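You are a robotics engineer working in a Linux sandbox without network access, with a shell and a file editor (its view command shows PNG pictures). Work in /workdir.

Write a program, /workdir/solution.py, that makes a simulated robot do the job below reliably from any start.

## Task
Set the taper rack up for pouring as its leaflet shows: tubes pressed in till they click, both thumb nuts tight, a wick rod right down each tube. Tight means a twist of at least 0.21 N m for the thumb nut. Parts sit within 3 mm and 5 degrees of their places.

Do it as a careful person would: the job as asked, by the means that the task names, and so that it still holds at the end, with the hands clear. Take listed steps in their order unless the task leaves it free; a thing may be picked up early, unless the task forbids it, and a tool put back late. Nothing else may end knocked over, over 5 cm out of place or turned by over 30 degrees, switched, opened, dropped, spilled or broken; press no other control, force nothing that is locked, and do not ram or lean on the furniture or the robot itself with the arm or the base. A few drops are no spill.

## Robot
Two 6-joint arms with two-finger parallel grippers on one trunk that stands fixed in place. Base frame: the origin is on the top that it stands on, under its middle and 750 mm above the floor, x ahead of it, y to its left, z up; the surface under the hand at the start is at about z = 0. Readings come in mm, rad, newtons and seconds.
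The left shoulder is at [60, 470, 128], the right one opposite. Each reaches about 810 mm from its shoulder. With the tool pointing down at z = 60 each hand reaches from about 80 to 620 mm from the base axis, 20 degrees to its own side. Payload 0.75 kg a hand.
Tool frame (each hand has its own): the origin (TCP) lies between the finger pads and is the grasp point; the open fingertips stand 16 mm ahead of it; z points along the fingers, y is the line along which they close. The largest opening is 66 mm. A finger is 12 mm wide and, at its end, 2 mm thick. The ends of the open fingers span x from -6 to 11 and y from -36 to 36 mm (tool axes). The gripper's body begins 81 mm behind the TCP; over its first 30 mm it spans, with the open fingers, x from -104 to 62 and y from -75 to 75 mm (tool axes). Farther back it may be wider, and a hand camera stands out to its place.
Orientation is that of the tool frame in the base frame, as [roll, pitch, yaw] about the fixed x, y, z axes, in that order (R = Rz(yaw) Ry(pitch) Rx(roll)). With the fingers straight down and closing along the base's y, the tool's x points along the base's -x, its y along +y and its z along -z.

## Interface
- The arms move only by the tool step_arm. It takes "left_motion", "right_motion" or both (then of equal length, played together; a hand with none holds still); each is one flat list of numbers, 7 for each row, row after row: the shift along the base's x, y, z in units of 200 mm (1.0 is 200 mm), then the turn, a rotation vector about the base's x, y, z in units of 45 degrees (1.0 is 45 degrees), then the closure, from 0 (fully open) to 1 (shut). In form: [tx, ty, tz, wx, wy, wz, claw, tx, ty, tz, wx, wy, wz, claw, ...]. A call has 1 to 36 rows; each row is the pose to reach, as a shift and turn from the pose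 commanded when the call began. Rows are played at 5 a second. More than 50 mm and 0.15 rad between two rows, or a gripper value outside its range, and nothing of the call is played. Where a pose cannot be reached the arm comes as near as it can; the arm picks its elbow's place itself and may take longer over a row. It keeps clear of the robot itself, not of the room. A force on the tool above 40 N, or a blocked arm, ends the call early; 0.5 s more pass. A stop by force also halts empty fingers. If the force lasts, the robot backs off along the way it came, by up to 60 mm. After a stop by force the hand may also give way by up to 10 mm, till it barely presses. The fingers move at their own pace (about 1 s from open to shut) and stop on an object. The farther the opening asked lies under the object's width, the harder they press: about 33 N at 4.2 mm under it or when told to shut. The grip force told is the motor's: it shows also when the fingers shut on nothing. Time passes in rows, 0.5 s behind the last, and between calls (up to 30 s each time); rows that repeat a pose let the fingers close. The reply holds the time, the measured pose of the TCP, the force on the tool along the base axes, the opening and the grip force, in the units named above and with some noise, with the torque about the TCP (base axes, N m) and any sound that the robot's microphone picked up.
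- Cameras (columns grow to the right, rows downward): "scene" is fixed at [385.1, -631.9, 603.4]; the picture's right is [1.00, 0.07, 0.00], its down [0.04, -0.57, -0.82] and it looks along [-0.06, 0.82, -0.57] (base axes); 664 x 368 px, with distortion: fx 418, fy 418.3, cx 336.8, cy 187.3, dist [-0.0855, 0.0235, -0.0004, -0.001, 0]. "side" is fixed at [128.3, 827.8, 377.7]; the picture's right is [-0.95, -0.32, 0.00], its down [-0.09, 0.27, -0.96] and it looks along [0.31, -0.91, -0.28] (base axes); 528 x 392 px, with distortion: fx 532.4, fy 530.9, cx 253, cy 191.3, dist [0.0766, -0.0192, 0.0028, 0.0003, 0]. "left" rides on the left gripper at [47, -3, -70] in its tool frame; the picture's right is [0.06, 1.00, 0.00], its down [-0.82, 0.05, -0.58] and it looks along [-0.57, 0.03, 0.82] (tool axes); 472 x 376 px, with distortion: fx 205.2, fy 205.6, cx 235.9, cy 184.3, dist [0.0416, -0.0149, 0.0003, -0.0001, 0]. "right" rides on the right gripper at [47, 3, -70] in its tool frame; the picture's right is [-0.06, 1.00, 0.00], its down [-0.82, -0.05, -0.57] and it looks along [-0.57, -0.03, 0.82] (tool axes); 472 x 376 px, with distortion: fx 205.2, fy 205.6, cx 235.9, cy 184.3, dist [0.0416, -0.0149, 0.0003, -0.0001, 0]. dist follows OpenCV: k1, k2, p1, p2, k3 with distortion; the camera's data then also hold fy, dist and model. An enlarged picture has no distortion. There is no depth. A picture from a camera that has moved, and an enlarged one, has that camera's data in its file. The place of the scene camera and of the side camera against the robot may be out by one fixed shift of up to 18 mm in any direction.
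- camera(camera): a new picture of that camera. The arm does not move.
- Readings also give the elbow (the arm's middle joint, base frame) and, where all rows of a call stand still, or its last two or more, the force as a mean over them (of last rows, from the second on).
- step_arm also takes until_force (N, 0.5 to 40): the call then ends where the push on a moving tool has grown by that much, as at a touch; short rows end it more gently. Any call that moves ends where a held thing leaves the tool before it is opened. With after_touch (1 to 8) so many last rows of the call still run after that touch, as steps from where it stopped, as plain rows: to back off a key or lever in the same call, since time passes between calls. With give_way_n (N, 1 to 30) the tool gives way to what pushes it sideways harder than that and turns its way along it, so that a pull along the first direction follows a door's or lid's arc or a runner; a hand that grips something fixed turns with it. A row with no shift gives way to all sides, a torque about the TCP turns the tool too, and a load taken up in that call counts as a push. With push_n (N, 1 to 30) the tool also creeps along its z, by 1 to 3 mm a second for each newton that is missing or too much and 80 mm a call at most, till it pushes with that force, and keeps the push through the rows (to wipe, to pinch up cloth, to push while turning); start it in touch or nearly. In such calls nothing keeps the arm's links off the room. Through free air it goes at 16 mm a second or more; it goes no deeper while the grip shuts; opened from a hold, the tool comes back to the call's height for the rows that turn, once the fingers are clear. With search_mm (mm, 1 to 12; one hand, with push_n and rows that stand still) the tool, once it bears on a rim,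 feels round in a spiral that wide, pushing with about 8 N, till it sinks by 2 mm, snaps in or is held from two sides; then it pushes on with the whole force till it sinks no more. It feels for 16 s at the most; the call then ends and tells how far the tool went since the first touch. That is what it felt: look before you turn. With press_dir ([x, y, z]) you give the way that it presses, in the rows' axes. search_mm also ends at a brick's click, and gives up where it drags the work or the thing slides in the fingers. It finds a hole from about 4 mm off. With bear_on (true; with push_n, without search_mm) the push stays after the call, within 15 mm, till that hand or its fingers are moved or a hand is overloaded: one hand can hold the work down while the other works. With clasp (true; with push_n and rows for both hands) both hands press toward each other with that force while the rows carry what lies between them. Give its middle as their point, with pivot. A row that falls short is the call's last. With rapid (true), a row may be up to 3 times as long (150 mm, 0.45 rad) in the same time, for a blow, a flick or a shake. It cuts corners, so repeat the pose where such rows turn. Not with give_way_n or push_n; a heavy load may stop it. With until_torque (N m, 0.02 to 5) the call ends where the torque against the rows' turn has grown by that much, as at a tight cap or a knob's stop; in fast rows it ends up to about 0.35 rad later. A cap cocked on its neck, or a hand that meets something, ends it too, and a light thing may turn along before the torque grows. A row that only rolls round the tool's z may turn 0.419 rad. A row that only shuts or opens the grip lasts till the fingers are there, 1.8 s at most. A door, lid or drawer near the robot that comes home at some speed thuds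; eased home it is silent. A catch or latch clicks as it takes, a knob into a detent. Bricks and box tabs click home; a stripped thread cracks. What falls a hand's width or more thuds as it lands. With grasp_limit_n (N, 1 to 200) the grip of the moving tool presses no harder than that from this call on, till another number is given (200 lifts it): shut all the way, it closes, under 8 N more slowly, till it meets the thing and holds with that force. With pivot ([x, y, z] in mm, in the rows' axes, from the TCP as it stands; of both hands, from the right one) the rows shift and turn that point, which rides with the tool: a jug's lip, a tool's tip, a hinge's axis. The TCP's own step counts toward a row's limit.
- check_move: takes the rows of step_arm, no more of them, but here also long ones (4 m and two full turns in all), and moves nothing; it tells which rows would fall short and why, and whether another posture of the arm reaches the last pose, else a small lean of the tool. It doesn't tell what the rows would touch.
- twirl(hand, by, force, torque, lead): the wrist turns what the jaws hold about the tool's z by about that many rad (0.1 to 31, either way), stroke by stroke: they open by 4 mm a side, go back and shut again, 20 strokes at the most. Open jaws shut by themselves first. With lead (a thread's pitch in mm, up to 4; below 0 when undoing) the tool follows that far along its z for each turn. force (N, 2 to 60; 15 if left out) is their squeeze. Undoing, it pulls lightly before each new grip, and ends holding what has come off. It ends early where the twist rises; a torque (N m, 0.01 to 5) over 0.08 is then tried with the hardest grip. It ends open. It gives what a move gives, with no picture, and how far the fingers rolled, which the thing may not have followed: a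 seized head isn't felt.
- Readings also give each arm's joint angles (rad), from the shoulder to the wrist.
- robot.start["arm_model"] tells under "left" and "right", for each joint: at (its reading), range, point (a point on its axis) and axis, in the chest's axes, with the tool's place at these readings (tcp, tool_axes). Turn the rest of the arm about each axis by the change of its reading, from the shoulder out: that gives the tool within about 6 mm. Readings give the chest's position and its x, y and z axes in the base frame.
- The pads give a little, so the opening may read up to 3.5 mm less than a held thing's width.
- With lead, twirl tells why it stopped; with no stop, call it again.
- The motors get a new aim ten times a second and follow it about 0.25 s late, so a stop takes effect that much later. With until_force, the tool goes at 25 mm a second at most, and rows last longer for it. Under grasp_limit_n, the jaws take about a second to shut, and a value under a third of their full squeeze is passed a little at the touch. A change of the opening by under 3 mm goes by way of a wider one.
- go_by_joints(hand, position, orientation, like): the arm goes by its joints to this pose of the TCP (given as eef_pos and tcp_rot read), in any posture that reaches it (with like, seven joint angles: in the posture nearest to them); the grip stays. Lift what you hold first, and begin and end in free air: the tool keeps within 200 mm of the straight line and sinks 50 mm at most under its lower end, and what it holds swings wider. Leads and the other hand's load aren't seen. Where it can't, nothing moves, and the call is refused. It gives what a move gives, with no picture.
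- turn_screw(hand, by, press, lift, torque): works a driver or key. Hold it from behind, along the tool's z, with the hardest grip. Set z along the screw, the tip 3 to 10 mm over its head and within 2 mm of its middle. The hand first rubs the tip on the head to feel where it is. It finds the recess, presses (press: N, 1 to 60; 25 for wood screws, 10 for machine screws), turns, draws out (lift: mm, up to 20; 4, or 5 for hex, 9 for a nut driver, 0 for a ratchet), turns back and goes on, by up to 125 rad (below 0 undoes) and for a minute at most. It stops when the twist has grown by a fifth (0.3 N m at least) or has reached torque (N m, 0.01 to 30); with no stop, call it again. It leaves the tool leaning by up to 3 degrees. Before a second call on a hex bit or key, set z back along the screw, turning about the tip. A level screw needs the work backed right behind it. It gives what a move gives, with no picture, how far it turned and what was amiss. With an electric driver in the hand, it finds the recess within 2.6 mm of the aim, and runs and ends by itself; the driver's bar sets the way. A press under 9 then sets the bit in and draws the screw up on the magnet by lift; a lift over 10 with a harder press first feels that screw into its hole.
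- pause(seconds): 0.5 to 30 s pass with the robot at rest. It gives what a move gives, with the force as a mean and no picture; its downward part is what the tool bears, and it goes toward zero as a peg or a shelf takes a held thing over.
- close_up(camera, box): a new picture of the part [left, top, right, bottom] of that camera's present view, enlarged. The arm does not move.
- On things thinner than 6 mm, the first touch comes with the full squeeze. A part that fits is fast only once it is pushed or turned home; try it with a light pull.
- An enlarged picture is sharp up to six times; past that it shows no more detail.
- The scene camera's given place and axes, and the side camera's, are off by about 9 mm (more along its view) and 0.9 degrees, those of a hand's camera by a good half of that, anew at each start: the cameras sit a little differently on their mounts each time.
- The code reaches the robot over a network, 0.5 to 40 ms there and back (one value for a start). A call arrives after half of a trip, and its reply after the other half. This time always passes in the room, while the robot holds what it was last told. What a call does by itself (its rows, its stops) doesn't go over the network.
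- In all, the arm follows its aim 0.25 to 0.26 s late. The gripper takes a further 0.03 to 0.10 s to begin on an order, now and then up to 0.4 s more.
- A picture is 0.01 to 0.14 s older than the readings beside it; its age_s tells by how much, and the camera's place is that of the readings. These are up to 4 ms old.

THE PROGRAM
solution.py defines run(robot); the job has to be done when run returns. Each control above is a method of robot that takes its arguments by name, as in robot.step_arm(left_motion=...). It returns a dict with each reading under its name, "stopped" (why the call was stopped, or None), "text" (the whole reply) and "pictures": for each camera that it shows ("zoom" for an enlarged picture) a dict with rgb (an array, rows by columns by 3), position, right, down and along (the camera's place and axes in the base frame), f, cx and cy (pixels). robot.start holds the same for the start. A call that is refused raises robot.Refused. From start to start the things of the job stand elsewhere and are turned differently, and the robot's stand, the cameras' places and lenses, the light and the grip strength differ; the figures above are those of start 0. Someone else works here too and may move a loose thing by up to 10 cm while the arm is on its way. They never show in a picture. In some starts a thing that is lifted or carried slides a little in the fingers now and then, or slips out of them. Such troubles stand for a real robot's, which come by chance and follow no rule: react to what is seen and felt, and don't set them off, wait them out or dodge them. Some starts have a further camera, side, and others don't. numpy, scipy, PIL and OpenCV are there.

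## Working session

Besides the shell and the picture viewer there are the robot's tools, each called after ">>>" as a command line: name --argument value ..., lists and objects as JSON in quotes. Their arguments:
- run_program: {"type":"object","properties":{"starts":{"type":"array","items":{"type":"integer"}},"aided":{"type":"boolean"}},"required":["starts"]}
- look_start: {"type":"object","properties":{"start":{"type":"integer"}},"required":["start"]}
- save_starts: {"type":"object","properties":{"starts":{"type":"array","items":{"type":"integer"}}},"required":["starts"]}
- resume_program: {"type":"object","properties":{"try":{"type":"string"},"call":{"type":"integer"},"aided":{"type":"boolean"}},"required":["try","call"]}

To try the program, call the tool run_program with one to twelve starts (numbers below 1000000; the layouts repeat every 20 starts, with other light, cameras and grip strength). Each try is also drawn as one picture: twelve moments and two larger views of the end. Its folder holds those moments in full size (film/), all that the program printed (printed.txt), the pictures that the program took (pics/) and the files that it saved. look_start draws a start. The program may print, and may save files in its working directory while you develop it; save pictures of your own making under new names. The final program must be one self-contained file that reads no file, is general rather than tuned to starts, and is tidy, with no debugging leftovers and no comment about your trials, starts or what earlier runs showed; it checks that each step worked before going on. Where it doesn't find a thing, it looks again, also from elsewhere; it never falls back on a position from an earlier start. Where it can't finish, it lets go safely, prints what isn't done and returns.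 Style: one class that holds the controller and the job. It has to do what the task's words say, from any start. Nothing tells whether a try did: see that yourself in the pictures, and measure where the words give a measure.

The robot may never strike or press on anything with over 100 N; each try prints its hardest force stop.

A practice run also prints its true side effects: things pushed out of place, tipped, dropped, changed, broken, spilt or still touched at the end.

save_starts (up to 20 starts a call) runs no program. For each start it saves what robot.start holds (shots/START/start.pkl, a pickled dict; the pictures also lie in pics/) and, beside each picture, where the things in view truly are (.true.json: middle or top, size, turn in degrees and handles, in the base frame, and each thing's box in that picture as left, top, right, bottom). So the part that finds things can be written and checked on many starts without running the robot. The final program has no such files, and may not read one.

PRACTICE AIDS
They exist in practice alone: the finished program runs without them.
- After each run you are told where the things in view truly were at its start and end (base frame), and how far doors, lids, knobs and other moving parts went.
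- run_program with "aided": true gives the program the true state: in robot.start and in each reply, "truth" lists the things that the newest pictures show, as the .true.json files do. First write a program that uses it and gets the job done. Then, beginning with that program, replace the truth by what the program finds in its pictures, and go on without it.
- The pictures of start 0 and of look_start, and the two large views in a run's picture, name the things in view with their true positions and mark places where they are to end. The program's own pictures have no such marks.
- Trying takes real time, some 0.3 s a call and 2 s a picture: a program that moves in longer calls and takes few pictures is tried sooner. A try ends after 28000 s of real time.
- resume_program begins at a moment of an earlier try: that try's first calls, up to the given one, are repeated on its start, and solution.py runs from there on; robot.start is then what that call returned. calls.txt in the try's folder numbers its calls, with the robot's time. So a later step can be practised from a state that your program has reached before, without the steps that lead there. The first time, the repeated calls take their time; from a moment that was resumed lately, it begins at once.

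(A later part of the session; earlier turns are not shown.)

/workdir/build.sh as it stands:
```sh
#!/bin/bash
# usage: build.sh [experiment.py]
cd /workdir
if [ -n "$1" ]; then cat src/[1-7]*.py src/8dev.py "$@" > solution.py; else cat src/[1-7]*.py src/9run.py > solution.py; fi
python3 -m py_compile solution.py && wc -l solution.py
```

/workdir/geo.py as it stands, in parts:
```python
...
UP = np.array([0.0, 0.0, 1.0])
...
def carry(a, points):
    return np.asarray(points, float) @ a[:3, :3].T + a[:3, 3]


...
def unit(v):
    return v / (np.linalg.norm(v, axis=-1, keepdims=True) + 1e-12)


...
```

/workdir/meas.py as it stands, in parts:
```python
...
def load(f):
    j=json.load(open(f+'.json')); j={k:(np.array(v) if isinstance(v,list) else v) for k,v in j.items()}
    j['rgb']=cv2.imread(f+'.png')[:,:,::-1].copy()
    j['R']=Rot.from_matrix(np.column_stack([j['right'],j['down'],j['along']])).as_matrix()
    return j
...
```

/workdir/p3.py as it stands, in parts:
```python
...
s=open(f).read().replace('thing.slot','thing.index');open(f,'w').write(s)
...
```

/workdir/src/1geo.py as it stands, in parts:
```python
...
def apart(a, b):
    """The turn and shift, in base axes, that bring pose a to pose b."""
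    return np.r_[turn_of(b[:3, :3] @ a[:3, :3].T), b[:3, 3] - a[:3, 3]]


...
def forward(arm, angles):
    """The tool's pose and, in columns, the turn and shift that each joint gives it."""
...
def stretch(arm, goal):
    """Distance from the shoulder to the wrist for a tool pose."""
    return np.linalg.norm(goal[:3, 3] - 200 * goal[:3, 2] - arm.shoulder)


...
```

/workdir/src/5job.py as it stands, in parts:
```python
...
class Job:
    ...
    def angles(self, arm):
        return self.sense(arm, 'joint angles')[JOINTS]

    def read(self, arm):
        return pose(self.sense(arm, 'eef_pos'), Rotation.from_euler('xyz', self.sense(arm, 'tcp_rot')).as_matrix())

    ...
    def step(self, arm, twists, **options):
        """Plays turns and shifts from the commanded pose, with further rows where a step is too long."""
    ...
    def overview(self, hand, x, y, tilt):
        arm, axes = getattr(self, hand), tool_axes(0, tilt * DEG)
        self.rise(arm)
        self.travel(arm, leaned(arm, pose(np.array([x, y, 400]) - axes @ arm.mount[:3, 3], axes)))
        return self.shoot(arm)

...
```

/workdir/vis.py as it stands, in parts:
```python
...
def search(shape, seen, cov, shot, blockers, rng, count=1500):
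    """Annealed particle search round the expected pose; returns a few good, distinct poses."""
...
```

```bash
cd /workdir && for r in 104 108 115; do echo "#### $r"; grep -v "TRUE" runs/033_start$r/out.txt | cut -c1-200 | grep -A75 "forced drop rod" | grep -v "  spot" | head -42; done
```

```text
#### 104
forced drop rod [363.  26. 275.]
#495 t818    step_arm STOP None HEARD thud
Trying again: the rod has left the fingers.
#497 t820 ===== set_rod
#501 t827 locate left rack True 0.78 [388.43  82.19  81.66] moved [ 0.   -0.14  0.02  1.77  0.4   0.12]
seat rod -60 None
seat rod -20 None
#509 t835 locate right rod block True 0.96 [ 421.59 -151.81    4.42] moved [-0.   -0.01  0.41  0.29  0.11 -0.41]
Trying again: the rod is no longer where it was seen.
#514 t841 ===== set_rod
#517 t844 locate right rod block True 0.96 [ 421.5  -151.8     4.43] moved [ 0.01  0.01  0.01 -0.11  0.04 -0.19]
Trying again: the rod is no longer where it was seen.
#522 t849 ===== set_rod
#525 t852 locate right rod block True 0.96 [ 421.68 -151.8     4.44] moved [ 0.   -0.01  0.01  0.25  0.01 -0.2 ]
Trying again: the rod is no longer where it was seen.
#530 t858 ===== set_rod
#533 t861 locate right rod block True 0.96 [ 421.72 -151.79    4.42] moved [-0.   -0.   -0.01  0.07  0.01 -0.25]
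Trying again: the rod is no longer where it was seen.
#538 t867 ===== set_rod
#541 t870 locate right rod block True 0.96 [ 421.74 -151.9     4.45] moved [-0.01 -0.01  0.03  0.06 -0.13 -0.07]
Trying again: the rod is no longer where it was seen.
#546 t875 ===== set_rod
#549 t878 locate right rod block True 0.96 [ 421.51 -151.76    4.42] moved [ 0.01 -0.01 -0.03 -0.19  0.22  0.04]
Trying again: the rod is no longer where it was seen.
#554 t884 ===== set_rod
#557 t887 locate right rod block True 0.96 [ 421.65 -151.7     4.4 ] moved [ 0.   -0.01 -0.02  0.21  0.07  0.02]
#562 t894   settle 1 [-0.94 -0.12 -0.18] stretch 440 tilt 40
#564 t897   grasp miss [-0.13 -0.13  0.26 -0.65 -1.16  0.67] held [-5.66 -0.25 -7.04]
#565 t900   lift 45 [ 0.36 -0.08 -0.77  1.11 -0.46 49.76] gap 10.4 grip 30.1 F [ 1.   0.6 -2.4]
#569 t903 locate right rack True 0.79 [388.53  81.46  81.67] moved [-0.07 -0.01  0.   -0.84 -0.67  0.08]
#570 t903   load 0.83 [ 0.12  0.23 -0.    0.41 -0.1  -0.02] tip [73.55  3.38 90.9 ] lean 39.1
#574 t912   settle 2 [-0.1   0.86 -0.61] stretch 562 tilt 39
#577 t917   descend True [ 0.17  0.   -0.11  0.57 -0.7  -1.38]
#579 t920   lift 45 [ 0.42 -0.07 -0.38  0.4   0.44 51.18] gap 26.2 grip 0.1 F [ 0.7  2.  -1.7]
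seat rod -20 [-1.3 -0.1  0.6]
#581 t920 ===== set_rod
#584 t924 locate right rod block True 0.96 [ 421.62 -151.75    4.25] moved [-0.    0.01 -0.15 -0.06 -0.21 -0.15]
#### 108
forced drop rod [367.  15. 277.]
#553 t918    pause STOP None HEARD thud, thud
Trying again: the rod has left the fingers.
#554 t919 ===== set_rod
#558 t926 locate left rack True 0.79 [387.48  79.74  86.37] moved [-0.28 -0.03 -0.13  0.93  0.6   0.06]
seat rod -60 None
seat rod -20 None
#566 t933 locate right rod block True 0.97 [ 438.43 -189.86    8.62] moved [-0.01  0.02  0.03  0.07  0.18 -0.44]
#571 t944   scan rod [363.3  10.1   0. ] (350, 150) 10.1s 0.34 [ 492. -195.   48.] [-0.53  0.51  0.68]; 0.29 [ 476. -176.   72.] [-0.29  0.22  0.93]; 0.27 [428.  98.  91.] [ 0.7   0.32 -0.64]; 0.24 [ 
#576 t955   scan rod [ 492.26 -195.36   48.08] (230, 25) 10.0s 0.14 [ 493. -134.   54.] [-0.41 -0.41  0.82]; 0.14 [ 478. -154.   61.] [-0.17 -0.04  0.98]; 0.12 [ 460. -137.   55.] [-0.07 -0.44  0.9 ];
#576 t955   confirm None
#581 t967   scan rod [428.12  97.72  90.98] (230, 25) 9.2s 0.38 [486. 158.   5.] [-0.02 -1.   -0.02];
#581 t967   confirm (array([485.23, 158.18,   5.49]), array([-0.02, -1.  , -0.01]))
#581 t967   plan_grip left 9 inf None 0.0s
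#581 t967   plan_grip right 9 inf None 0.0s
#581 t967   plan_grip left 20 21.2 ('lean 95 tilt 5', array([-12.04,  -0.  ,  -8.05])) 0.0s
#581 t967   plan_grip right 20 inf None 0.0s
#588 t980   settle 2 [0.84 0.17 2.15] stretch 419 tilt 40
#590 t984   grasp miss [-0.05 -0.11  0.12 -1.75 -0.06 -0.22] held [-5.43 -0.12 -7.67]
#591 t986   lift 45 [-0.   -0.11 -0.35 -1.54 -0.43 47.2 ] gap 8.0 grip 33.3 F [ 0.   0.8 -2.9]
#595 t990 locate right rack True 0.80 [388.24  79.08  86.53] moved [-0.07  0.04  0.15 -0.89 -1.47  0.33]
#596 t990   load 0.77 [ 0.09  0.34  0.    0.37 -0.31  1.11] tip [73.75  1.63 88.89] lean 39.4
#600 t998   settle 2 [ 0.61 -0.65 -2.28] stretch 560 tilt 39
#602 t1002   descend True [-0.01 -0.06 -0.24  0.1  -1.76  0.64]
#604 t1005   lift 45 [ 1.06 -0.14  0.21 -2.21  1.06 57.25] gap 25.6 grip 0.1 F [ 0.   0.8 -2.9]
seat rod -20 [-1.2 -0.4  0.6]
#606 t1005 ===== set_rod
#610 t1013 locate left rack True 0.78 [387.13  79.58  86.42] moved [-0.2   0.04 -0.17  0.23  0.34  0.19]
seat rod -60 None
#616 t1020 locate right rod block True 0.97 [ 436.7  -190.38    9.36] moved [-0.04  0.05  0.76 -1.88 -0.76 -0.54]
#621 t1030   scan rod [485.23 158.18   0.  ] (350, 150) 7.1s 0.44 [485. 157.   2.] [-0.02 -1.    0.02]; 0.29 [479. 138.  54.] [ 0.08 -0.62 -0.78]; 0.27 [481.  85.   2.] [0.09 1.   0.01];
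#625 t1039   scan rod [484.72 157.33   2.47] (230, 25) 6.3s 0.46 [486. 158.   3.] [-0.03 -1.    0.02];
#625 t1039   confirm (array([485.52, 158.57,   3.47]), array([-0.04, -1.  ,  0.05]))
#625 t1039   plan_grip left 9 inf None 0.0s
#625 t1039   plan_grip right 9 inf None 0.0s
#625 t1039   plan_grip left 20 20.9 ('lean 95 tilt 8', array([-11.56,   0.  ,  -8.  ])) 0.0s
#625 t1039   plan_grip right 20 inf None 0.0s
#630 t1050   settle 1 [-0.32  0.09  1.41] stretch 556 tilt 8
#631 t1051    step_arm STOP stopped in row 4 (left hand): until_force HEARD None
Trying again: the fingers met something on the way down.
#633 t1054 ===== set_rod
#636 t1058 locate left rack True 0.79 [387.05  79.97  86.44] moved [-0.18 -0.02  0.    0.48 -0.81 -0.44]
#### 115
forced drop rod [348. 160. 279.]
#575 t968    step_arm STOP None HEARD thud
Trying again: the rod has left the fingers.
#577 t970 ===== set_rod
#580 t974 locate left rack True 0.75 [382.84 179.01  93.45] moved [ 0.08  0.27  0.36 -0.71  1.    0.2 ]
seat rod -60 None
#585 t979 locate left rod block True 0.87 [388.32 -61.6   14.05] moved [-0.1  -0.05 -0.66  0.28 -1.61 -0.08]
#589 t986   scan rod [346.2  161.55   0.  ] (350, 150) 7.2s 0.44 [320. 186.   3.] [0.04 1.   0.01]; 0.28 [320. 201.  45.] [ 0.04  0.72 -0.69]; 0.26 [325. 259.   1.] [-0.08 -1.    0.  ];
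#593 t995   scan rod [319.77 185.61   2.75] (230, 25) 7.3s 0.45 [320. 185.   4.] [0.03 1.   0.01];
#593 t995   confirm (array([319.76, 185.27,   4.89]), array([0.03, 1.  , 0.01]))
#593 t995   plan_grip left 9 27.3 ('lean 50 tilt 39', array([-8.36, -0.  ,  0.62])) 0.0s
#593 t995   plan_grip right 9 inf None 0.0s
#593 t995   plan_grip left 20 22.4 ('lean 95 tilt 6', array([-11.64,  -0.  ,  -8.01])) 0.0s
#593 t995   plan_grip right 20 inf None 0.0s
Trying again: the hand met something in its way.
#600 t1010 ===== set_rod
#603 t1014 locate left rack True 0.74 [383.2  179.05  93.55] moved [ 0.15  0.26  0.07 -1.14  0.16  0.17]
seat rod -60 None
#608 t1019 locate left rod block True 0.88 [388.47 -61.66  14.02] moved [-0.1  -0.04 -0.05  0.3  -0.54 -0.11]
#612 t1027   scan rod [319.76 185.27   0.  ] (350, 150) 7.1s 0.44 [320. 186.   2.] [0.02 1.   0.04]; 0.28 [321. 259.   3.] [-0.   -1.   -0.01]; 0.27 [316. 237.  55.] [ 0.08 -0.55 -0.83]; 0.26 [318. 20
#616 t1036   scan rod [320.19 186.08   2.3 ] (230, 25) 9.0s 0.45 [320. 186.   4.] [0.03 1.   0.02];
#616 t1036   confirm (array([319.53, 185.51,   5.16]), array([0.02, 1.  , 0.02]))
#616 t1036   plan_grip left 9 27.0 ('lean 50 tilt 39', array([-8.03, -0.  ,  0.35])) 0.0s
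#616 t1036   plan_grip right 9 inf None 0.0s
#616 t1036   plan_grip left 20 19.0 ('lean -85 tilt 13', array([-13.64,   2.9 ,  -9.79])) 0.0s
#616 t1036   plan_grip right 20 inf None 0.0s
#621 t1046   settle 1 [ 0.07  0.43 -0.04] stretch 329 tilt 13
#622 t1048    step_arm STOP stopped in row 5 (left hand): until_force HEARD pop
Trying again: the fingers met something on the way down.
#624 t1051 ===== set_rod
#627 t1056 locate left rack True 0.74 [382.97 179.3   93.47] moved [ 0.12  0.2  -0.1  -0.62  0.68  0.19]
seat rod -60 None
#632 t1061 locate left rod block True 0.87 [388.7  -61.44  14.05] moved [-0.1  -0.05  0.01  0.49 -0.26 -0.12]
#636 t1068   scan rod [319.53 185.51   0.  ] (350, 150) 7.4s 0.44 [319. 186.   3.] [0.04 1.   0.01]; 0.28 [318. 259.   3.] [ 0.05 -1.    0.  ]; 0.28 [316. 210.  53.] [ 0.09  0.57 -0.82]; 0.27 [317. 23
#640 t1077   scan rod [319.38 185.57   3.04] (230, 25) 7.5s 0.44 [320. 186.   2.] [0.03 1.   0.02];
#640 t1077   confirm (array([319.68, 185.55,   3.76]), array([0.02, 1.  , 0.04]))
#640 t1077   plan_grip left 9 26.9 ('lean 50 tilt 37', array([-8.02, -0.  ,  0.34])) 0.0s
#640 t1077   plan_grip right 9 inf None 0.0s
#640 t1077   plan_grip left 20 18.2 ('lean -85 tilt 12', array([-13.47,   2.86,  -9.8 ])) 0.0s
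#640 t1077   plan_grip right 20 inf None 0.0s
#646 t1090   settle 2 [-0.29 -0.1  -0.02] stretch 333 tilt 12
#647 t1092    step_arm STOP stopped in row 5 (left hand): until_force HEARD None
```

```bash
cd /workdir && cat > x_e.py <<'EOF'
def experiment(s):
    a=s.right
    def flip(rows,sg=1):
        here=s.read(a);out=unit(carry(here,-200*UP)-a.shoulder);down=unit(out*out[2]-UP)*sg;slack=606-stretch(a,here)
        r=s.step(a,[np.r_[0,0,0,(slack+o)*out+d*down] for o,d in rows]);print('flip',sg,s.angles(a),s.read(a)[:3,3],r['stopped'])
    A=[(4,0),(4,0),(4,15),(1,30),(-3,45),(-15,45),(-40,30)]
    flip(A)
    for k in range(3):
        flip([(4,0),(4,0),(4,15),(1,30),(-3,45),(-10,45)],-1)
        flip(A)
    s.overview('right',130,-130,0);print('then',s.angles(a))
EOF
./build.sh x_e.py
```

```text
2112 solution.py
```

>>> run_program --starts '[29]'

```text
start 29: the program ran to its end; ended at 9 s after 9 calls; force stops 0; side effects: none; picture: runs/035_start29/film.png
truly, at the start (base frame, mm): rack base middle [316.0, 46.0, 59.0], turned 23.0 degrees; wick rod middle [420.0, -139.0, 71.0], turned 121.0 degrees; wick rod middle [392.0, -91.0, 71.0], turned 121.0 degrees; wick rod middle [344.0, -117.0, 71.0], turned 121.0 degrees; wick rod middle [371.0, -166.0, 71.0], turned 121.0 degrees; pouring trough middle [125.0, 207.0, 10.0], turned 170.0 degrees; mould tube middle [430.0, 360.0, 59.0], turned 119.0 degrees; mould tube middle [402.0, 408.0, 59.0], turned 119.0 degrees; mould tube middle [353.0, 381.0, 59.0], turned 119.0 degrees; mould tube middle [381.0, 332.0, 59.0], turned 119.0 degrees; thumb nut middle [166.0, 325.0, 8.0], turned 113.0 degrees; thumb nut middle [138.0, 63.0, 8.0], turned 30.0 degrees; tube block middle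 [391.0, 370.0, 11.0], turned -61.0 degrees; rod block middle [382.0, -128.0, 20.0], turned -59.0 degrees; taper rack leaflet middle [581.0, 40.0, 133.0], turned -93.0 degrees; lantern post middle [360.0, -330.0, 69.0], turned -90.0 degrees
truly, at the end (base frame, mm): rack base middle [316.0, 46.0, 59.0], turned 23.0 degrees; wick rod middle [420.0, -139.0, 71.0], turned 121.0 degrees; wick rod middle [392.0, -91.0, 71.0], turned 121.0 degrees; wick rod middle [344.0, -117.0, 71.0], turned 121.0 degrees; wick rod middle [371.0, -166.0, 71.0], turned 121.0 degrees; pouring trough middle [125.0, 207.0, 10.0], turned 170.0 degrees; mould tube middle [430.0, 360.0, 59.0], turned 119.0 degrees; mould tube middle [402.0, 408.0, 59.0], turned 119.0 degrees; mould tube middle [353.0, 381.0, 59.0], turned 119.0 degrees; mould tube middle [381.0, 332.0, 59.0], turned 119.0 degrees; thumb nut middle [166.0, 325.0, 8.0], turned 113.0 degrees; thumb nut middle [138.0, 63.0, 8.0], turned 30.0 degrees; tube block middle [391.0, 370.0, 11.0], turned -61.0 degrees; rod block middle [382.0, -128.0, 20.0], turned -59.0 degrees; taper rack leaflet middle [581.0, 40.0, 133.0], turned -93.0 degrees; lantern post middle [360.0, -330.0, 69.0], turned -90.0 degrees
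RuntimeError('the arm does not get where it should') | wall 10 clock 9 | latched | 0 | flip 1 [1.11 0.88 0.16 0.   2.14 1.11] [289.4  -2.8 225.6] None | flip -1 [1.11 0.88 0.16 0.   2.14 1.11] [289.4  -2.8 225.6] None | flip 1 [1.11 0.87 0.17 0.   2.13 1.11] [289.5  -2.6 225.5] None | flip -1 [1.11 0.87 0.17 0.   2.13 1.11] [289.5  -2.6 225.5] None | flip 1 [1.11 0.87 0.17 0.   2.13 1.11] [289.5  -2.6 225.5] None | flip -1 [1.11 0.89 0.15 0.   2.14 1.11] [289.8  -2.4 225.7] None | flip 1 [1.11 0.89 0.12 0.   2.15 1.11] [289.6  -3.1 229.7] None | Traceback (most recent call last): | RuntimeError: the arm does not get where it should
```

```bash
cd /workdir && python3 -c "
import pickle
for run in ('035_start29','034_start29'):
  for l in pickle.load(open(f'runs/{run}/log.pkl','rb'))[1:]:
    r=l['r']
    if 'clock' in r:print(l['n'],l['name'],r['clock'],r.get('right_joint angles'),[(k,r[k]) for k in r if not k.startswith(('left_','right_','chest','text','clock','left j','right j'))])
print(l['r']['text'])
"
```

```text
1 step_arm 0.7 [1.114, 0.88, 0.0, 0.159, 0.003, 2.14, 1.108] [('stopped', None), ('right hand out of reach, approached as far as the arm can', 'row 1 (row 1: the arm is stretched; short by 3.0 mm and 0.0 rad)')]
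2 step_arm 1.4 [1.114, 0.88, 0.0, 0.161, 0.003, 2.138, 1.108] [('stopped', None), ('right hand out of reach, approached as far as the arm can', 'row 1 (row 1: joint 5 at its end (1 is at the shoulder); short by 5.0 mm and 0.0 rad)')]
3 step_arm 2.1 [1.114, 0.874, 0.0, 0.171, 0.003, 2.133, 1.108] [('stopped', None), ('right hand out of reach, approached as far as the arm can', 'row 1 (row 1: the arm is stretched; short by 3.0 mm and 0.0 rad)')]
4 step_arm 2.9 [1.114, 0.874, 0.0, 0.171, 0.003, 2.133, 1.108] [('stopped', None), ('right hand out of reach, approached as far as the arm can', 'row 1 (row 1: the arm is stretched; short by 4.0 mm and 0.0 rad)')]
5 step_arm 3.6 [1.114, 0.874, 0.0, 0.171, 0.003, 2.133, 1.108] [('stopped', None), ('right hand out of reach, approached as far as the arm can', 'row 1 (row 1: the arm is stretched; short by 3.0 mm and 0.0 rad)')]
6 step_arm 4.3 [1.114, 0.887, 0.0, 0.147, 0.003, 2.142, 1.108] [('stopped', None), ('right hand out of reach, approached as far as the arm can', 'row 1 (row 1: the arm is stretched; short by 4.0 mm and 0.0 rad)')]
7 step_arm 5.0 [1.114, 0.892, 0.0, 0.12, 0.003, 2.152, 1.108] [('stopped', None), ('right hand out of reach, approached as far as the arm can', 'row 1 (row 1: the arm is stretched; short by 5.0 mm and 0.0 rad)')]
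8 go_by_joints 6.5 [1.114, 0.922, 0.0, 0.033, 0.003, 2.142, 1.108] [('stopped', None)]
9 step_arm 9.3 [1.187, 0.777, 0.0, 0.03, -0.017, 2.213, 1.169] [('stopped', 'stopped in row 9 (right hand): the arm was blocked; the commanded pose is now the measured one'), ('stops so far', 1), ('stopped in row 9 (right hand)', 'the arm was blocked; the commanded pose is now the measured one')]
1 go_by_joints 1.5 [1.114, 0.911, 0.0, 0.056, 0.002, 2.21, 1.108] [('stopped', None)]
2 go_by_joints 2.5 [1.114, 0.911, 0.0, 0.056, 0.002, 2.21, 1.108] [('stopped', None)]
3 go_by_joints 3.5 [1.114, 0.911, 0.0, 0.054, 0.002, 2.211, 1.108] [('stopped', None)]
4 go_by_joints 4.7 [1.114, 0.911, 0.0, 0.054, 0.002, 2.211, 1.108] [('stopped', None)]
5 go_by_joints 6.3 [1.114, 0.86, 0.0, 0.033, 0.002, 2.211, 1.108] [('stopped', None)]
6 step_arm 9.0 [1.192, 0.791, 0.0, 0.026, -0.014, 2.215, 1.176] [('stopped', 'stopped in row 8 (right hand): the arm was blocked; the commanded pose is now the measured one'), ('stops so far', 1), ('stopped in row 8 (right hand)', 'the arm was blocked; the commanded pose is now the measured one')]
clock: 9.0
left_eef_pos: [379.1, 295.6, 239.7]
left_tcp_rot: [3.136, -0.012, 3.14]
left_ft_force: [0.7, -0.3, 0.5]
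left_moment: [0.05, 0.02, -0.03]
left_finger_gap: 66.1
left_gripper_force: 0.1
left_joint angles: [0.499, 0.024, 0.0, 1.504, 0.002, 1.628, 0.497]
left_elbow: [117.0, 437.0, 426.4]
right_eef_pos: [245.9, -10.7, 303.8]
right_tcp_rot: [3.044, 0.052, -3.138]
right_ft_force: [0.5, -0.7, 0.5]
right_moment: [-0.04, -0.02, -0.03]
right_finger_gap: 65.7
right_gripper_force: 0.1
right_joint angles: [1.192, 0.791, 0.0, 0.026, -0.014, 2.215, 1.176]
right_elbow: [153.7, -234.7, 299.9]
right joints allow a turn about the tool's z of: [0.0, 0.0]
chest position: [0.0, -0.1, 128.1]
chest axes: [[1.0, 0.0, 0.0], [0.0, 1.0, 0.0], [0.0, 0.0, 1.0]]
stops so far: 1
stopped in row 8 (right hand): the arm was blocked; the commanded pose is now the measured one
```

```bash
cd /workdir && cat > x_e.py <<'EOF'
def experiment(s):
    a=s.right
    def flip(e,n=8,w=0):
        q=s.angles(a);here=forward(a,q)[0]
        r=s.step(a,[apart(here,forward(a,q+d*np.array([0,-.44,1,0,w,0]))[0]) for d in np.linspace(0,e-q[2],n+1)[1:]]);print('flip',e,n,s.angles(a)[[1,2,4]],s.read(a)[:3,3].round(),r['stopped'],[r[k] for k in r if 'reach' in k])
    flip(.7)
    for n in (8,4,16):
        flip(.2,8);flip(.06,4,.3)
        flip(.7,n)
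    s.overview('right',130,-130,0);print('then',s.angles(a))
EOF
./build.sh x_e.py
```

```text
2111 solution.py
```

>>> run_program --starts '[29]'

```text
start 29: the program ran to its end; ended at 25 s after 12 calls; force stops 0; side effects: none; picture: runs/036_start29/film.png
truly, at the start (base frame, mm): rack base middle [316.0, 46.0, 59.0], turned 23.0 degrees; wick rod middle [420.0, -139.0, 71.0], turned 121.0 degrees; wick rod middle [392.0, -91.0, 71.0], turned 121.0 degrees; wick rod middle [344.0, -117.0, 71.0], turned 121.0 degrees; wick rod middle [371.0, -166.0, 71.0], turned 121.0 degrees; pouring trough middle [125.0, 207.0, 10.0], turned 170.0 degrees; mould tube middle [430.0, 360.0, 59.0], turned 119.0 degrees; mould tube middle [402.0, 408.0, 59.0], turned 119.0 degrees; mould tube middle [353.0, 381.0, 59.0], turned 119.0 degrees; mould tube middle [381.0, 332.0, 59.0], turned 119.0 degrees; thumb nut middle [166.0, 325.0, 8.0], turned 113.0 degrees; thumb nut middle [138.0, 63.0, 8.0], turned 30.0 degrees; tube block middle [391.0, 370.0, 11.0], turned -61.0 degrees; rod block middle [382.0, -128.0, 20.0], turned -59.0 degrees; taper rack leaflet middle [581.0, 40.0, 133.0], turned -93.0 degrees; lantern post middle [360.0, -330.0, 69.0], turned -90.0 degrees
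truly, at the end (base frame, mm): rack base middle [316.0, 46.0, 59.0], turned 23.0 degrees; wick rod middle [420.0, -139.0, 71.0], turned 121.0 degrees; wick rod middle [392.0, -91.0, 71.0], turned 121.0 degrees; wick rod middle [344.0, -117.0, 71.0], turned 121.0 degrees; wick rod middle [371.0, -166.0, 71.0], turned 121.0 degrees; pouring trough middle [125.0, 207.0, 10.0], turned 170.0 degrees; mould tube middle [430.0, 360.0, 59.0], turned 119.0 degrees; mould tube middle [402.0, 408.0, 59.0], turned 119.0 degrees; mould tube middle [353.0, 381.0, 59.0], turned 119.0 degrees; mould tube middle [381.0, 332.0, 59.0], turned 119.0 degrees; thumb nut middle [166.0, 325.0, 8.0], turned 113.0 degrees; thumb nut middle [138.0, 63.0, 8.0], turned 30.0 degrees; tube block middle [391.0, 370.0, 11.0], turned -61.0 degrees; taper rack leaflet middle [581.0, 40.0, 133.0], turned -93.0 degrees; rod block middle [382.0, -128.0, 20.0], turned -59.0 degrees; lantern post middle [360.0, -330.0, 69.0], turned -90.0 degrees
RuntimeError('the arm does not get where it should') | wall 23 clock 25 | latched | 0 | flip 0.7 8 [0.66 0.69 2.13] [262. -61. 207.] None [] | flip 0.2 8 [0.8  0.31 2.09] [287.  -8. 227.] None [] | flip 0.06 4 [0.79 0.31 1.88] [304.  28. 233.] None [] | flip 0.7 8 [0.63 0.72 1.87] [282. -19. 203.] None [] | flip 0.2 8 [0.77 0.34 1.81] [309.  37. 240.] None [] | flip 0.06 4 [0.83 0.21 1.65] [328.  76. 259.] None [] | flip 0.7 4 [0.63 0.69 1.64] [304.  25. 214.] None [] | flip 0.2 8 [0.8  0.3  1.59] [330.  78. 253.] None [] | flip 0.06 4 [0.87 0.15 1.48] [344. 107. 275.] None [] | flip 0.7 16 [0.92 0.03 1.85] [319.  56. 246.] None [] | Traceback (most recent call last): | RuntimeError: the arm does not get where it should
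```

```bash
cd /workdir && python3 - <<'EOF'
import glob,re,numpy as np
for f in sorted(glob.glob('runs/0[1-3]*/out.txt')):
    step=''
    for l in open(f):
        if '=====' in l:step=l.split()[-1]
        m=re.search(r'  load ([\d.]+) \[(.*?)\]',l)
        if m:
            v=np.array(m.group(2).split(),float)
            if np.abs(v[3:]).max()>2.2 or np.abs(v[:3]).max()>2.5:print(f[5:-8],step,l.strip()[:110])
EOF
```

```text
011_start4  #67 t116   load 0.86 [ -0.35  -0.09   0.    -0.26   0.32 -14.06] tip [-1.97 -0.26 93.13]
015_start2  #78 t154   load 0.81 [-0.08  0.11 -0.   -0.92 -0.3  -2.72] tip [-0.83  0.18 20.53]
015_start2  #108 t222   load 0.81 [ 0.13  0.61  0.   -0.81  2.89  2.9 ] tip [-1.84  0.   18.19]
018_start26 () #176 t318   load 0.59 [-0.12  3.48  0.19 -0.45 -0.16 -0.19] tip [ 4.88 -0.09 17.86]
018_start26 () #186 t341   load 0.59 [-0.06  3.22  0.31 -0.2  -0.    0.03] tip [ 4.68 -0.09 17.9 ]
018_start30 (-20,) #102 t176   load 0.80 [ -0.24  -0.25  -0.    -0.05   0.09 -21.99] tip [  8.65   0.25 101.26]
018_start32 (115,) #215 t392   load 0.79 [ 1.39  0.07 -0.    0.05  0.27 -2.37] tip [ 0.3   0.01 22.03]
018_start35 () #189 t341   load 0.71 [-0.09 10.27  0.24 -0.14  0.03  0.38] tip [-0.57  0.01 16.43]
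020_start1 set_rod #509 t1000   load 0.80 [-0.59  5.27  0.    0.54  0.04 -0.47] tip [91.79  0.26 85.29] lean 51.2
020_start1 set_rod #599 t1134   load 0.81 [ 0.33 -2.83 -0.   -1.15 -0.28  0.56] tip [ 31.54   1.2  111.34] lean 16.1
020_start8 set_tube #103 t182   load 0.83 [ -0.36   0.34   0.     1.18   1.68 -25.7 ] tip [  3.08   0.16 106.08] lean -0.1
020_start8 set_rod #534 t975   load 0.72 [-3.83 -0.07 -0.   -0.93 -0.1   0.75] tip [ 65.54   1.01 104.81] lean 33.6
021_start8 set_tube #111 t204   load 0.82 [ -0.45   0.59   0.     1.05   1.34 -28.09] tip [  1.09   0.28 108.49] lean -0.3
024_start8 set_tube #99 t179   load 0.83 [ -0.05   0.56   0.     1.08   1.73 -26.85] tip [  1.21  -0.17 107.17] lean -0.3
025_start18 set_tube #120 t229   load 0.82 [ -0.29  -0.32   0.    -0.35   0.27 -14.7 ] tip [-1.32  0.38 93.2 ] lean -0.5
025_start46 set_rod #398 t738   load 0.83 [ 0.14 -0.5  -0.   -3.41 -0.79  1.15] tip [84.41 -0.32 78.17] lean 45.8
025_start52 set_nut #192 t364   load 0.72 [ 3.86  0.74 -0.   -0.08  0.65 -2.77] tip [-0.65  0.12 21.73] lean 3.8
030_start2 set_nut #255 t466   load 0.70 [-2.58  0.31 -0.   -0.06 -0.52 -1.28] tip [ 0.27 -0.1  21.48] lean 2.7
031_start25 set_tube #144 t292   load 0.65 [-16.2    2.99  -0.1    1.03  15.18 -19.24] tip [-11.29  -4.52  97.74] lean -16.0
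031_start25 set_tube #151 t306   load 0.63 [-0.06  0.58  0.    0.33  0.72 -3.49] tip [-11.65  -5.36 101.22] lean -16.1
031_start25 set_tube #178 t363   load 0.63 [ 0.72  1.22  0.   -0.32  1.37 -6.82] tip [ -8.86  -9.61 108.9 ] lean -15.1
031_start38 set_tube #101 t193   load 0.85 [ -0.37  -0.32   0.     0.12  -0.02 -12.6 ] tip [-0.34 -0.49 94.06] lean -0.2
031_start66 set_nut #277 t529   load 0.75 [-1.32 -3.96  0.    0.81 -0.25 -1.88] tip [-0.6  -0.04 22.07] lean 4.0
031_start72 set_trough #173 t338   load 0.78 [ 0.23 -0.06 -0.01 -0.32  0.24 -3.6 ] tip [ 7.12  0.03 24.38] lean 15.9
032_start20 set_tube #125 t204   load 0.80 [ -0.47   0.49   0.    -0.43   0.54 -12.99] tip [-0.02 -0.49 91.53] lean -0.2
032_start25 set_tube #106 t176   load 0.84 [ -0.01   0.9    0.     0.71  -0.79 -26.29] tip [  0.65  -1.02 107.04] lean 0.8
032_start36 set_nut #209 t341   load 0.72 [-0.33 -0.03  0.    0.38 -0.3  -3.27] tip [ 0.43  0.03 22.86] lean -0.0
033_start101 set_tube #171 t274   load 0.87 [ 0.6   0.06  0.    0.04  0.17 -2.22] tip [-0.39  0.18 82.87] lean 0.2
033_start102 set_tube #82 t130   load 0.83 [ -0.22  -0.35   0.    -1.36   0.6  -24.24] tip [ 10.88   0.84 104.84] lean 4.8
033_start103 set_tube #370 t551   load 0.84 [ 1.07 -0.52 -0.    3.44 -1.8  -4.86] tip [11.35 -1.08 87.89] lean 10.5
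033_start106 set_tube #157 t237   load 0.87 [ -0.23  -0.74  -0.    -0.09  -0.2  -16.85] tip [ 7.79  0.72 96.63] lean 4.6
033_start110 set_tube #105 t162   load 0.77 [  0.12  -0.26  -0.    -0.4    2.23 -20.96] tip [ 10.47  -0.13 100.56] lean 5.1
```

```bash
cd /workdir; wc -l src/*; cat build.sh; cat src/1geo.py
```

```text
   188 src/1geo.py
   217 src/2vis.py
   159 src/3shapes.py
   171 src/4find.py
   448 src/5job.py
   320 src/6steps.py
   448 src/7more.py
    48 src/7zrun.py
   102 src/8dev.py
     4 src/9run.py
  2105 total
#!/bin/bash
# usage: build.sh [experiment.py]
cd /workdir
if [ -n "$1" ]; then cat src/[1-7]*.py src/8dev.py "$@" > solution.py; else cat src/[1-7]*.py src/9run.py > solution.py; fi
python3 -m py_compile solution.py && wc -l solution.py
"""Sets up the taper rack: tubes, pouring trough, thumb nuts and wick rods, by hand camera and touch."""
import itertools
from types import SimpleNamespace

import cv2
import numpy as np
from scipy.spatial.transform import Rotation

UP = np.array([0.0, 0.0, 1.0])
DEG = np.pi / 180


# Rigid poses are 4 x 4 matrices in mm; a twist is a rotation vector followed by a shift.

def turn(vector):
    return cv2.Rodrigues(np.array(vector, float))[0]


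def turn_of(matrix):
    return Rotation.from_matrix(matrix).as_rotvec()


def pose(place=(0, 0, 0), axes=np.eye(3)):
    out = np.eye(4)
    out[:3, :3], out[:3, 3] = axes, place
    return out


def pose_of(place, axes):
    """A pose from a place and three rounded axis directions."""
    return pose(place, turn(turn_of(np.array(axes, float).T)))


def flat(x, y, yaw=0.0, z=0.0):
    return pose((x, y, z), turn(UP * yaw))


def along(place, axis):
    """A pose whose z is this direction."""
    return pose(place, turn(UP * heading(axis)) @ turn([0, np.arccos(np.clip(axis[2], -1, 1)), 0]))


def inv(a):
    return pose(-a[:3, :3].T @ a[:3, 3], a[:3, :3].T)


def carry(a, points):
    return np.asarray(points, float) @ a[:3, :3].T + a[:3, 3]


def twisted(twist):
    return pose(twist[3:], turn(twist[:3]))


def twist_of(a):
    return np.r_[turn_of(a[:3, :3]), a[:3, 3]]


def apart(a, b):
    """The turn and shift, in base axes, that bring pose a to pose b."""
    return np.r_[turn_of(b[:3, :3] @ a[:3, :3].T), b[:3, 3] - a[:3, 3]]


def nudged(a, twist):
    return pose(a[:3, 3] + twist[3:], turn(twist[:3]) @ a[:3, :3])


def raised(a, height):
    return pose(UP * height) @ a


def adjoint(a):
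    out = np.kron(np.eye(2), a[:3, :3])
    out[3:, :3] = np.cross(a[:3, 3], a[:3, :3].T).T
    return out


def spread(angles, shifts):
    """Covariance of a twist from standard deviations in degrees and mm."""
    return np.diag(np.r_[np.ones(3) * angles * DEG, np.ones(3) * shifts] ** 2)


def about(point, cov):
    """The covariance of a pose, from that of the same pose taken at one of its points."""
    return adjoint(pose(point)) @ cov @ adjoint(pose(point)).T


def unit(v):
    return v / (np.linalg.norm(v, axis=-1, keepdims=True) + 1e-12)


def wrap(angle, period=2 * np.pi):
    return (angle + period / 2) % period - period / 2


def heading(v):
    return np.arctan2(v[1], v[0])


def tool_axes(azimuth, tilt=0.0):
    """Fingers down, leaning by tilt toward the azimuth, closing along a level line."""
    return turn(UP * azimuth) @ turn([0, -tilt, 0]) @ np.diag([-1.0, 1.0, -1.0])


def lean_of(held):
    """The tilt of the tool at which a part that lies like this in the fingers is upright."""
    return np.arctan2(-held[0, 2], -held[2, 2])


# The arm: its joints, and how the true joint angles differ from the read ones.

JOINTS, SHOULDER, ELBOW, WRIST, ROLL = [0, 1, 3, 4, 5, 6], 1, 2, 4, 5
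FLAW_SPREAD = np.array([0.4, 1.2, 2.0, 2.5, 2.5, 1.5, 0.7, 2.0, 1.5, 1.5]) * DEG


def arm_of(start, hand):
    model, chest = start['arm_model'][hand], pose_of(start['chest position'], start['chest axes'])
    points = carry(chest, model['point'])[JOINTS]
    return SimpleNamespace(hand=hand, rest=np.array(model['at'])[JOINTS], limits=np.array(model['range'])[JOINTS],
                           points=points, shoulder=points[1], tool=chest @ pose_of(model['tcp'], model['tool_axes']),
                           axes=unit(np.array(model['axis'])[JOINTS] @ chest[:3, :3].T))


def forward(arm, angles):
    """The tool's pose and, in columns, the turn and shift that each joint gives it."""
    link, axes, points = np.eye(4), [], []
    for point, axis, change in zip(arm.points, arm.axes, angles - arm.rest):
        axes.append(link[:3, :3] @ axis)
        points.append(carry(link, point))
        swing = turn(axis * change)
        link = link @ pose(point - swing @ point, swing)
    tool = link @ arm.tool
    return tool, np.c_[axes, np.cross(axes, tool[:3, 3] - points)].T


def flaw_effects(jacobian):
    """Joint errors per flaw: an offset for each joint, and a sag under the arm's weight for four."""
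    return np.c_[np.eye(6), np.diag(jacobian[5] / 500)[:, 1:5]]


def dead_band(jacobian):
    """How far friction leaves each joint behind its command; the shoulder's grows with the arm's overhang."""
    return np.array([2.2, 0.032 * abs(jacobian[5, 1]), 6.5, 3.3, 3.5, 1.0]) * 1e-3


def solve(arm, goal, angles):
    """Joint angles for a tool pose, and by how much they miss it."""
    scale = np.array([200, 200, 200, 1, 1, 1])
    for _ in range(40):
        tool, jacobian = forward(arm, angles)
        miss, jacobian = apart(tool, goal) * scale, jacobian * scale[:, None]
        step = np.linalg.solve(jacobian.T @ jacobian + 50 * np.eye(6), jacobian.T @ miss)
        if np.abs(step).max() < 2e-5:
            break
        angles = np.clip(angles + step * min(1, 0.4 / np.abs(step).max()), *(arm.limits + (0.1, -0.1)).T)
    return angles, np.abs(miss).max()


def stretch(arm, goal):
    """Distance from the shoulder to the wrist for a tool pose."""
    return np.linalg.norm(goal[:3, 3] - 200 * goal[:3, 2] - arm.shoulder)


def bearing(arm, point):
    return heading(point - arm.shoulder)


def reach(arm, points):
    """Level distance from the shoulder to each point."""
    return np.linalg.norm(np.asarray(points)[..., :2] - arm.shoulder[:2], axis=-1)


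def leaned(arm, goal, point=(0, 0, 0), most=585):
    """The pose, leaning toward the shoulder about a point of the tool as far as the arm's length requires."""
    pivot = pose(carry(goal, point))
    axis = turn(UP * bearing(arm, pivot[:3, 3])) @ (0, -1, 0)
    for angle in np.arange(0, 60) * DEG:
        there = pivot @ pose(axes=turn(axis * angle)) @ inv(pivot) @ goal
        if stretch(arm, there) < most:
            break
    return there


def posture(arm, goal):
    """Elbow-up joint angles for a tool pose, and by how much they miss it."""
    toward, sense = bearing(arm, goal[:3, 3] - 200 * goal[:3, 2]), np.sign(arm.axes[0, 2])
    roll = wrap(heading(goal[:3, 1]) - np.pi / 2 - toward)
    return solve(arm, goal, np.array([toward * sense, 0.2, 1.4, 0, 1.4, -roll * sense]))
```

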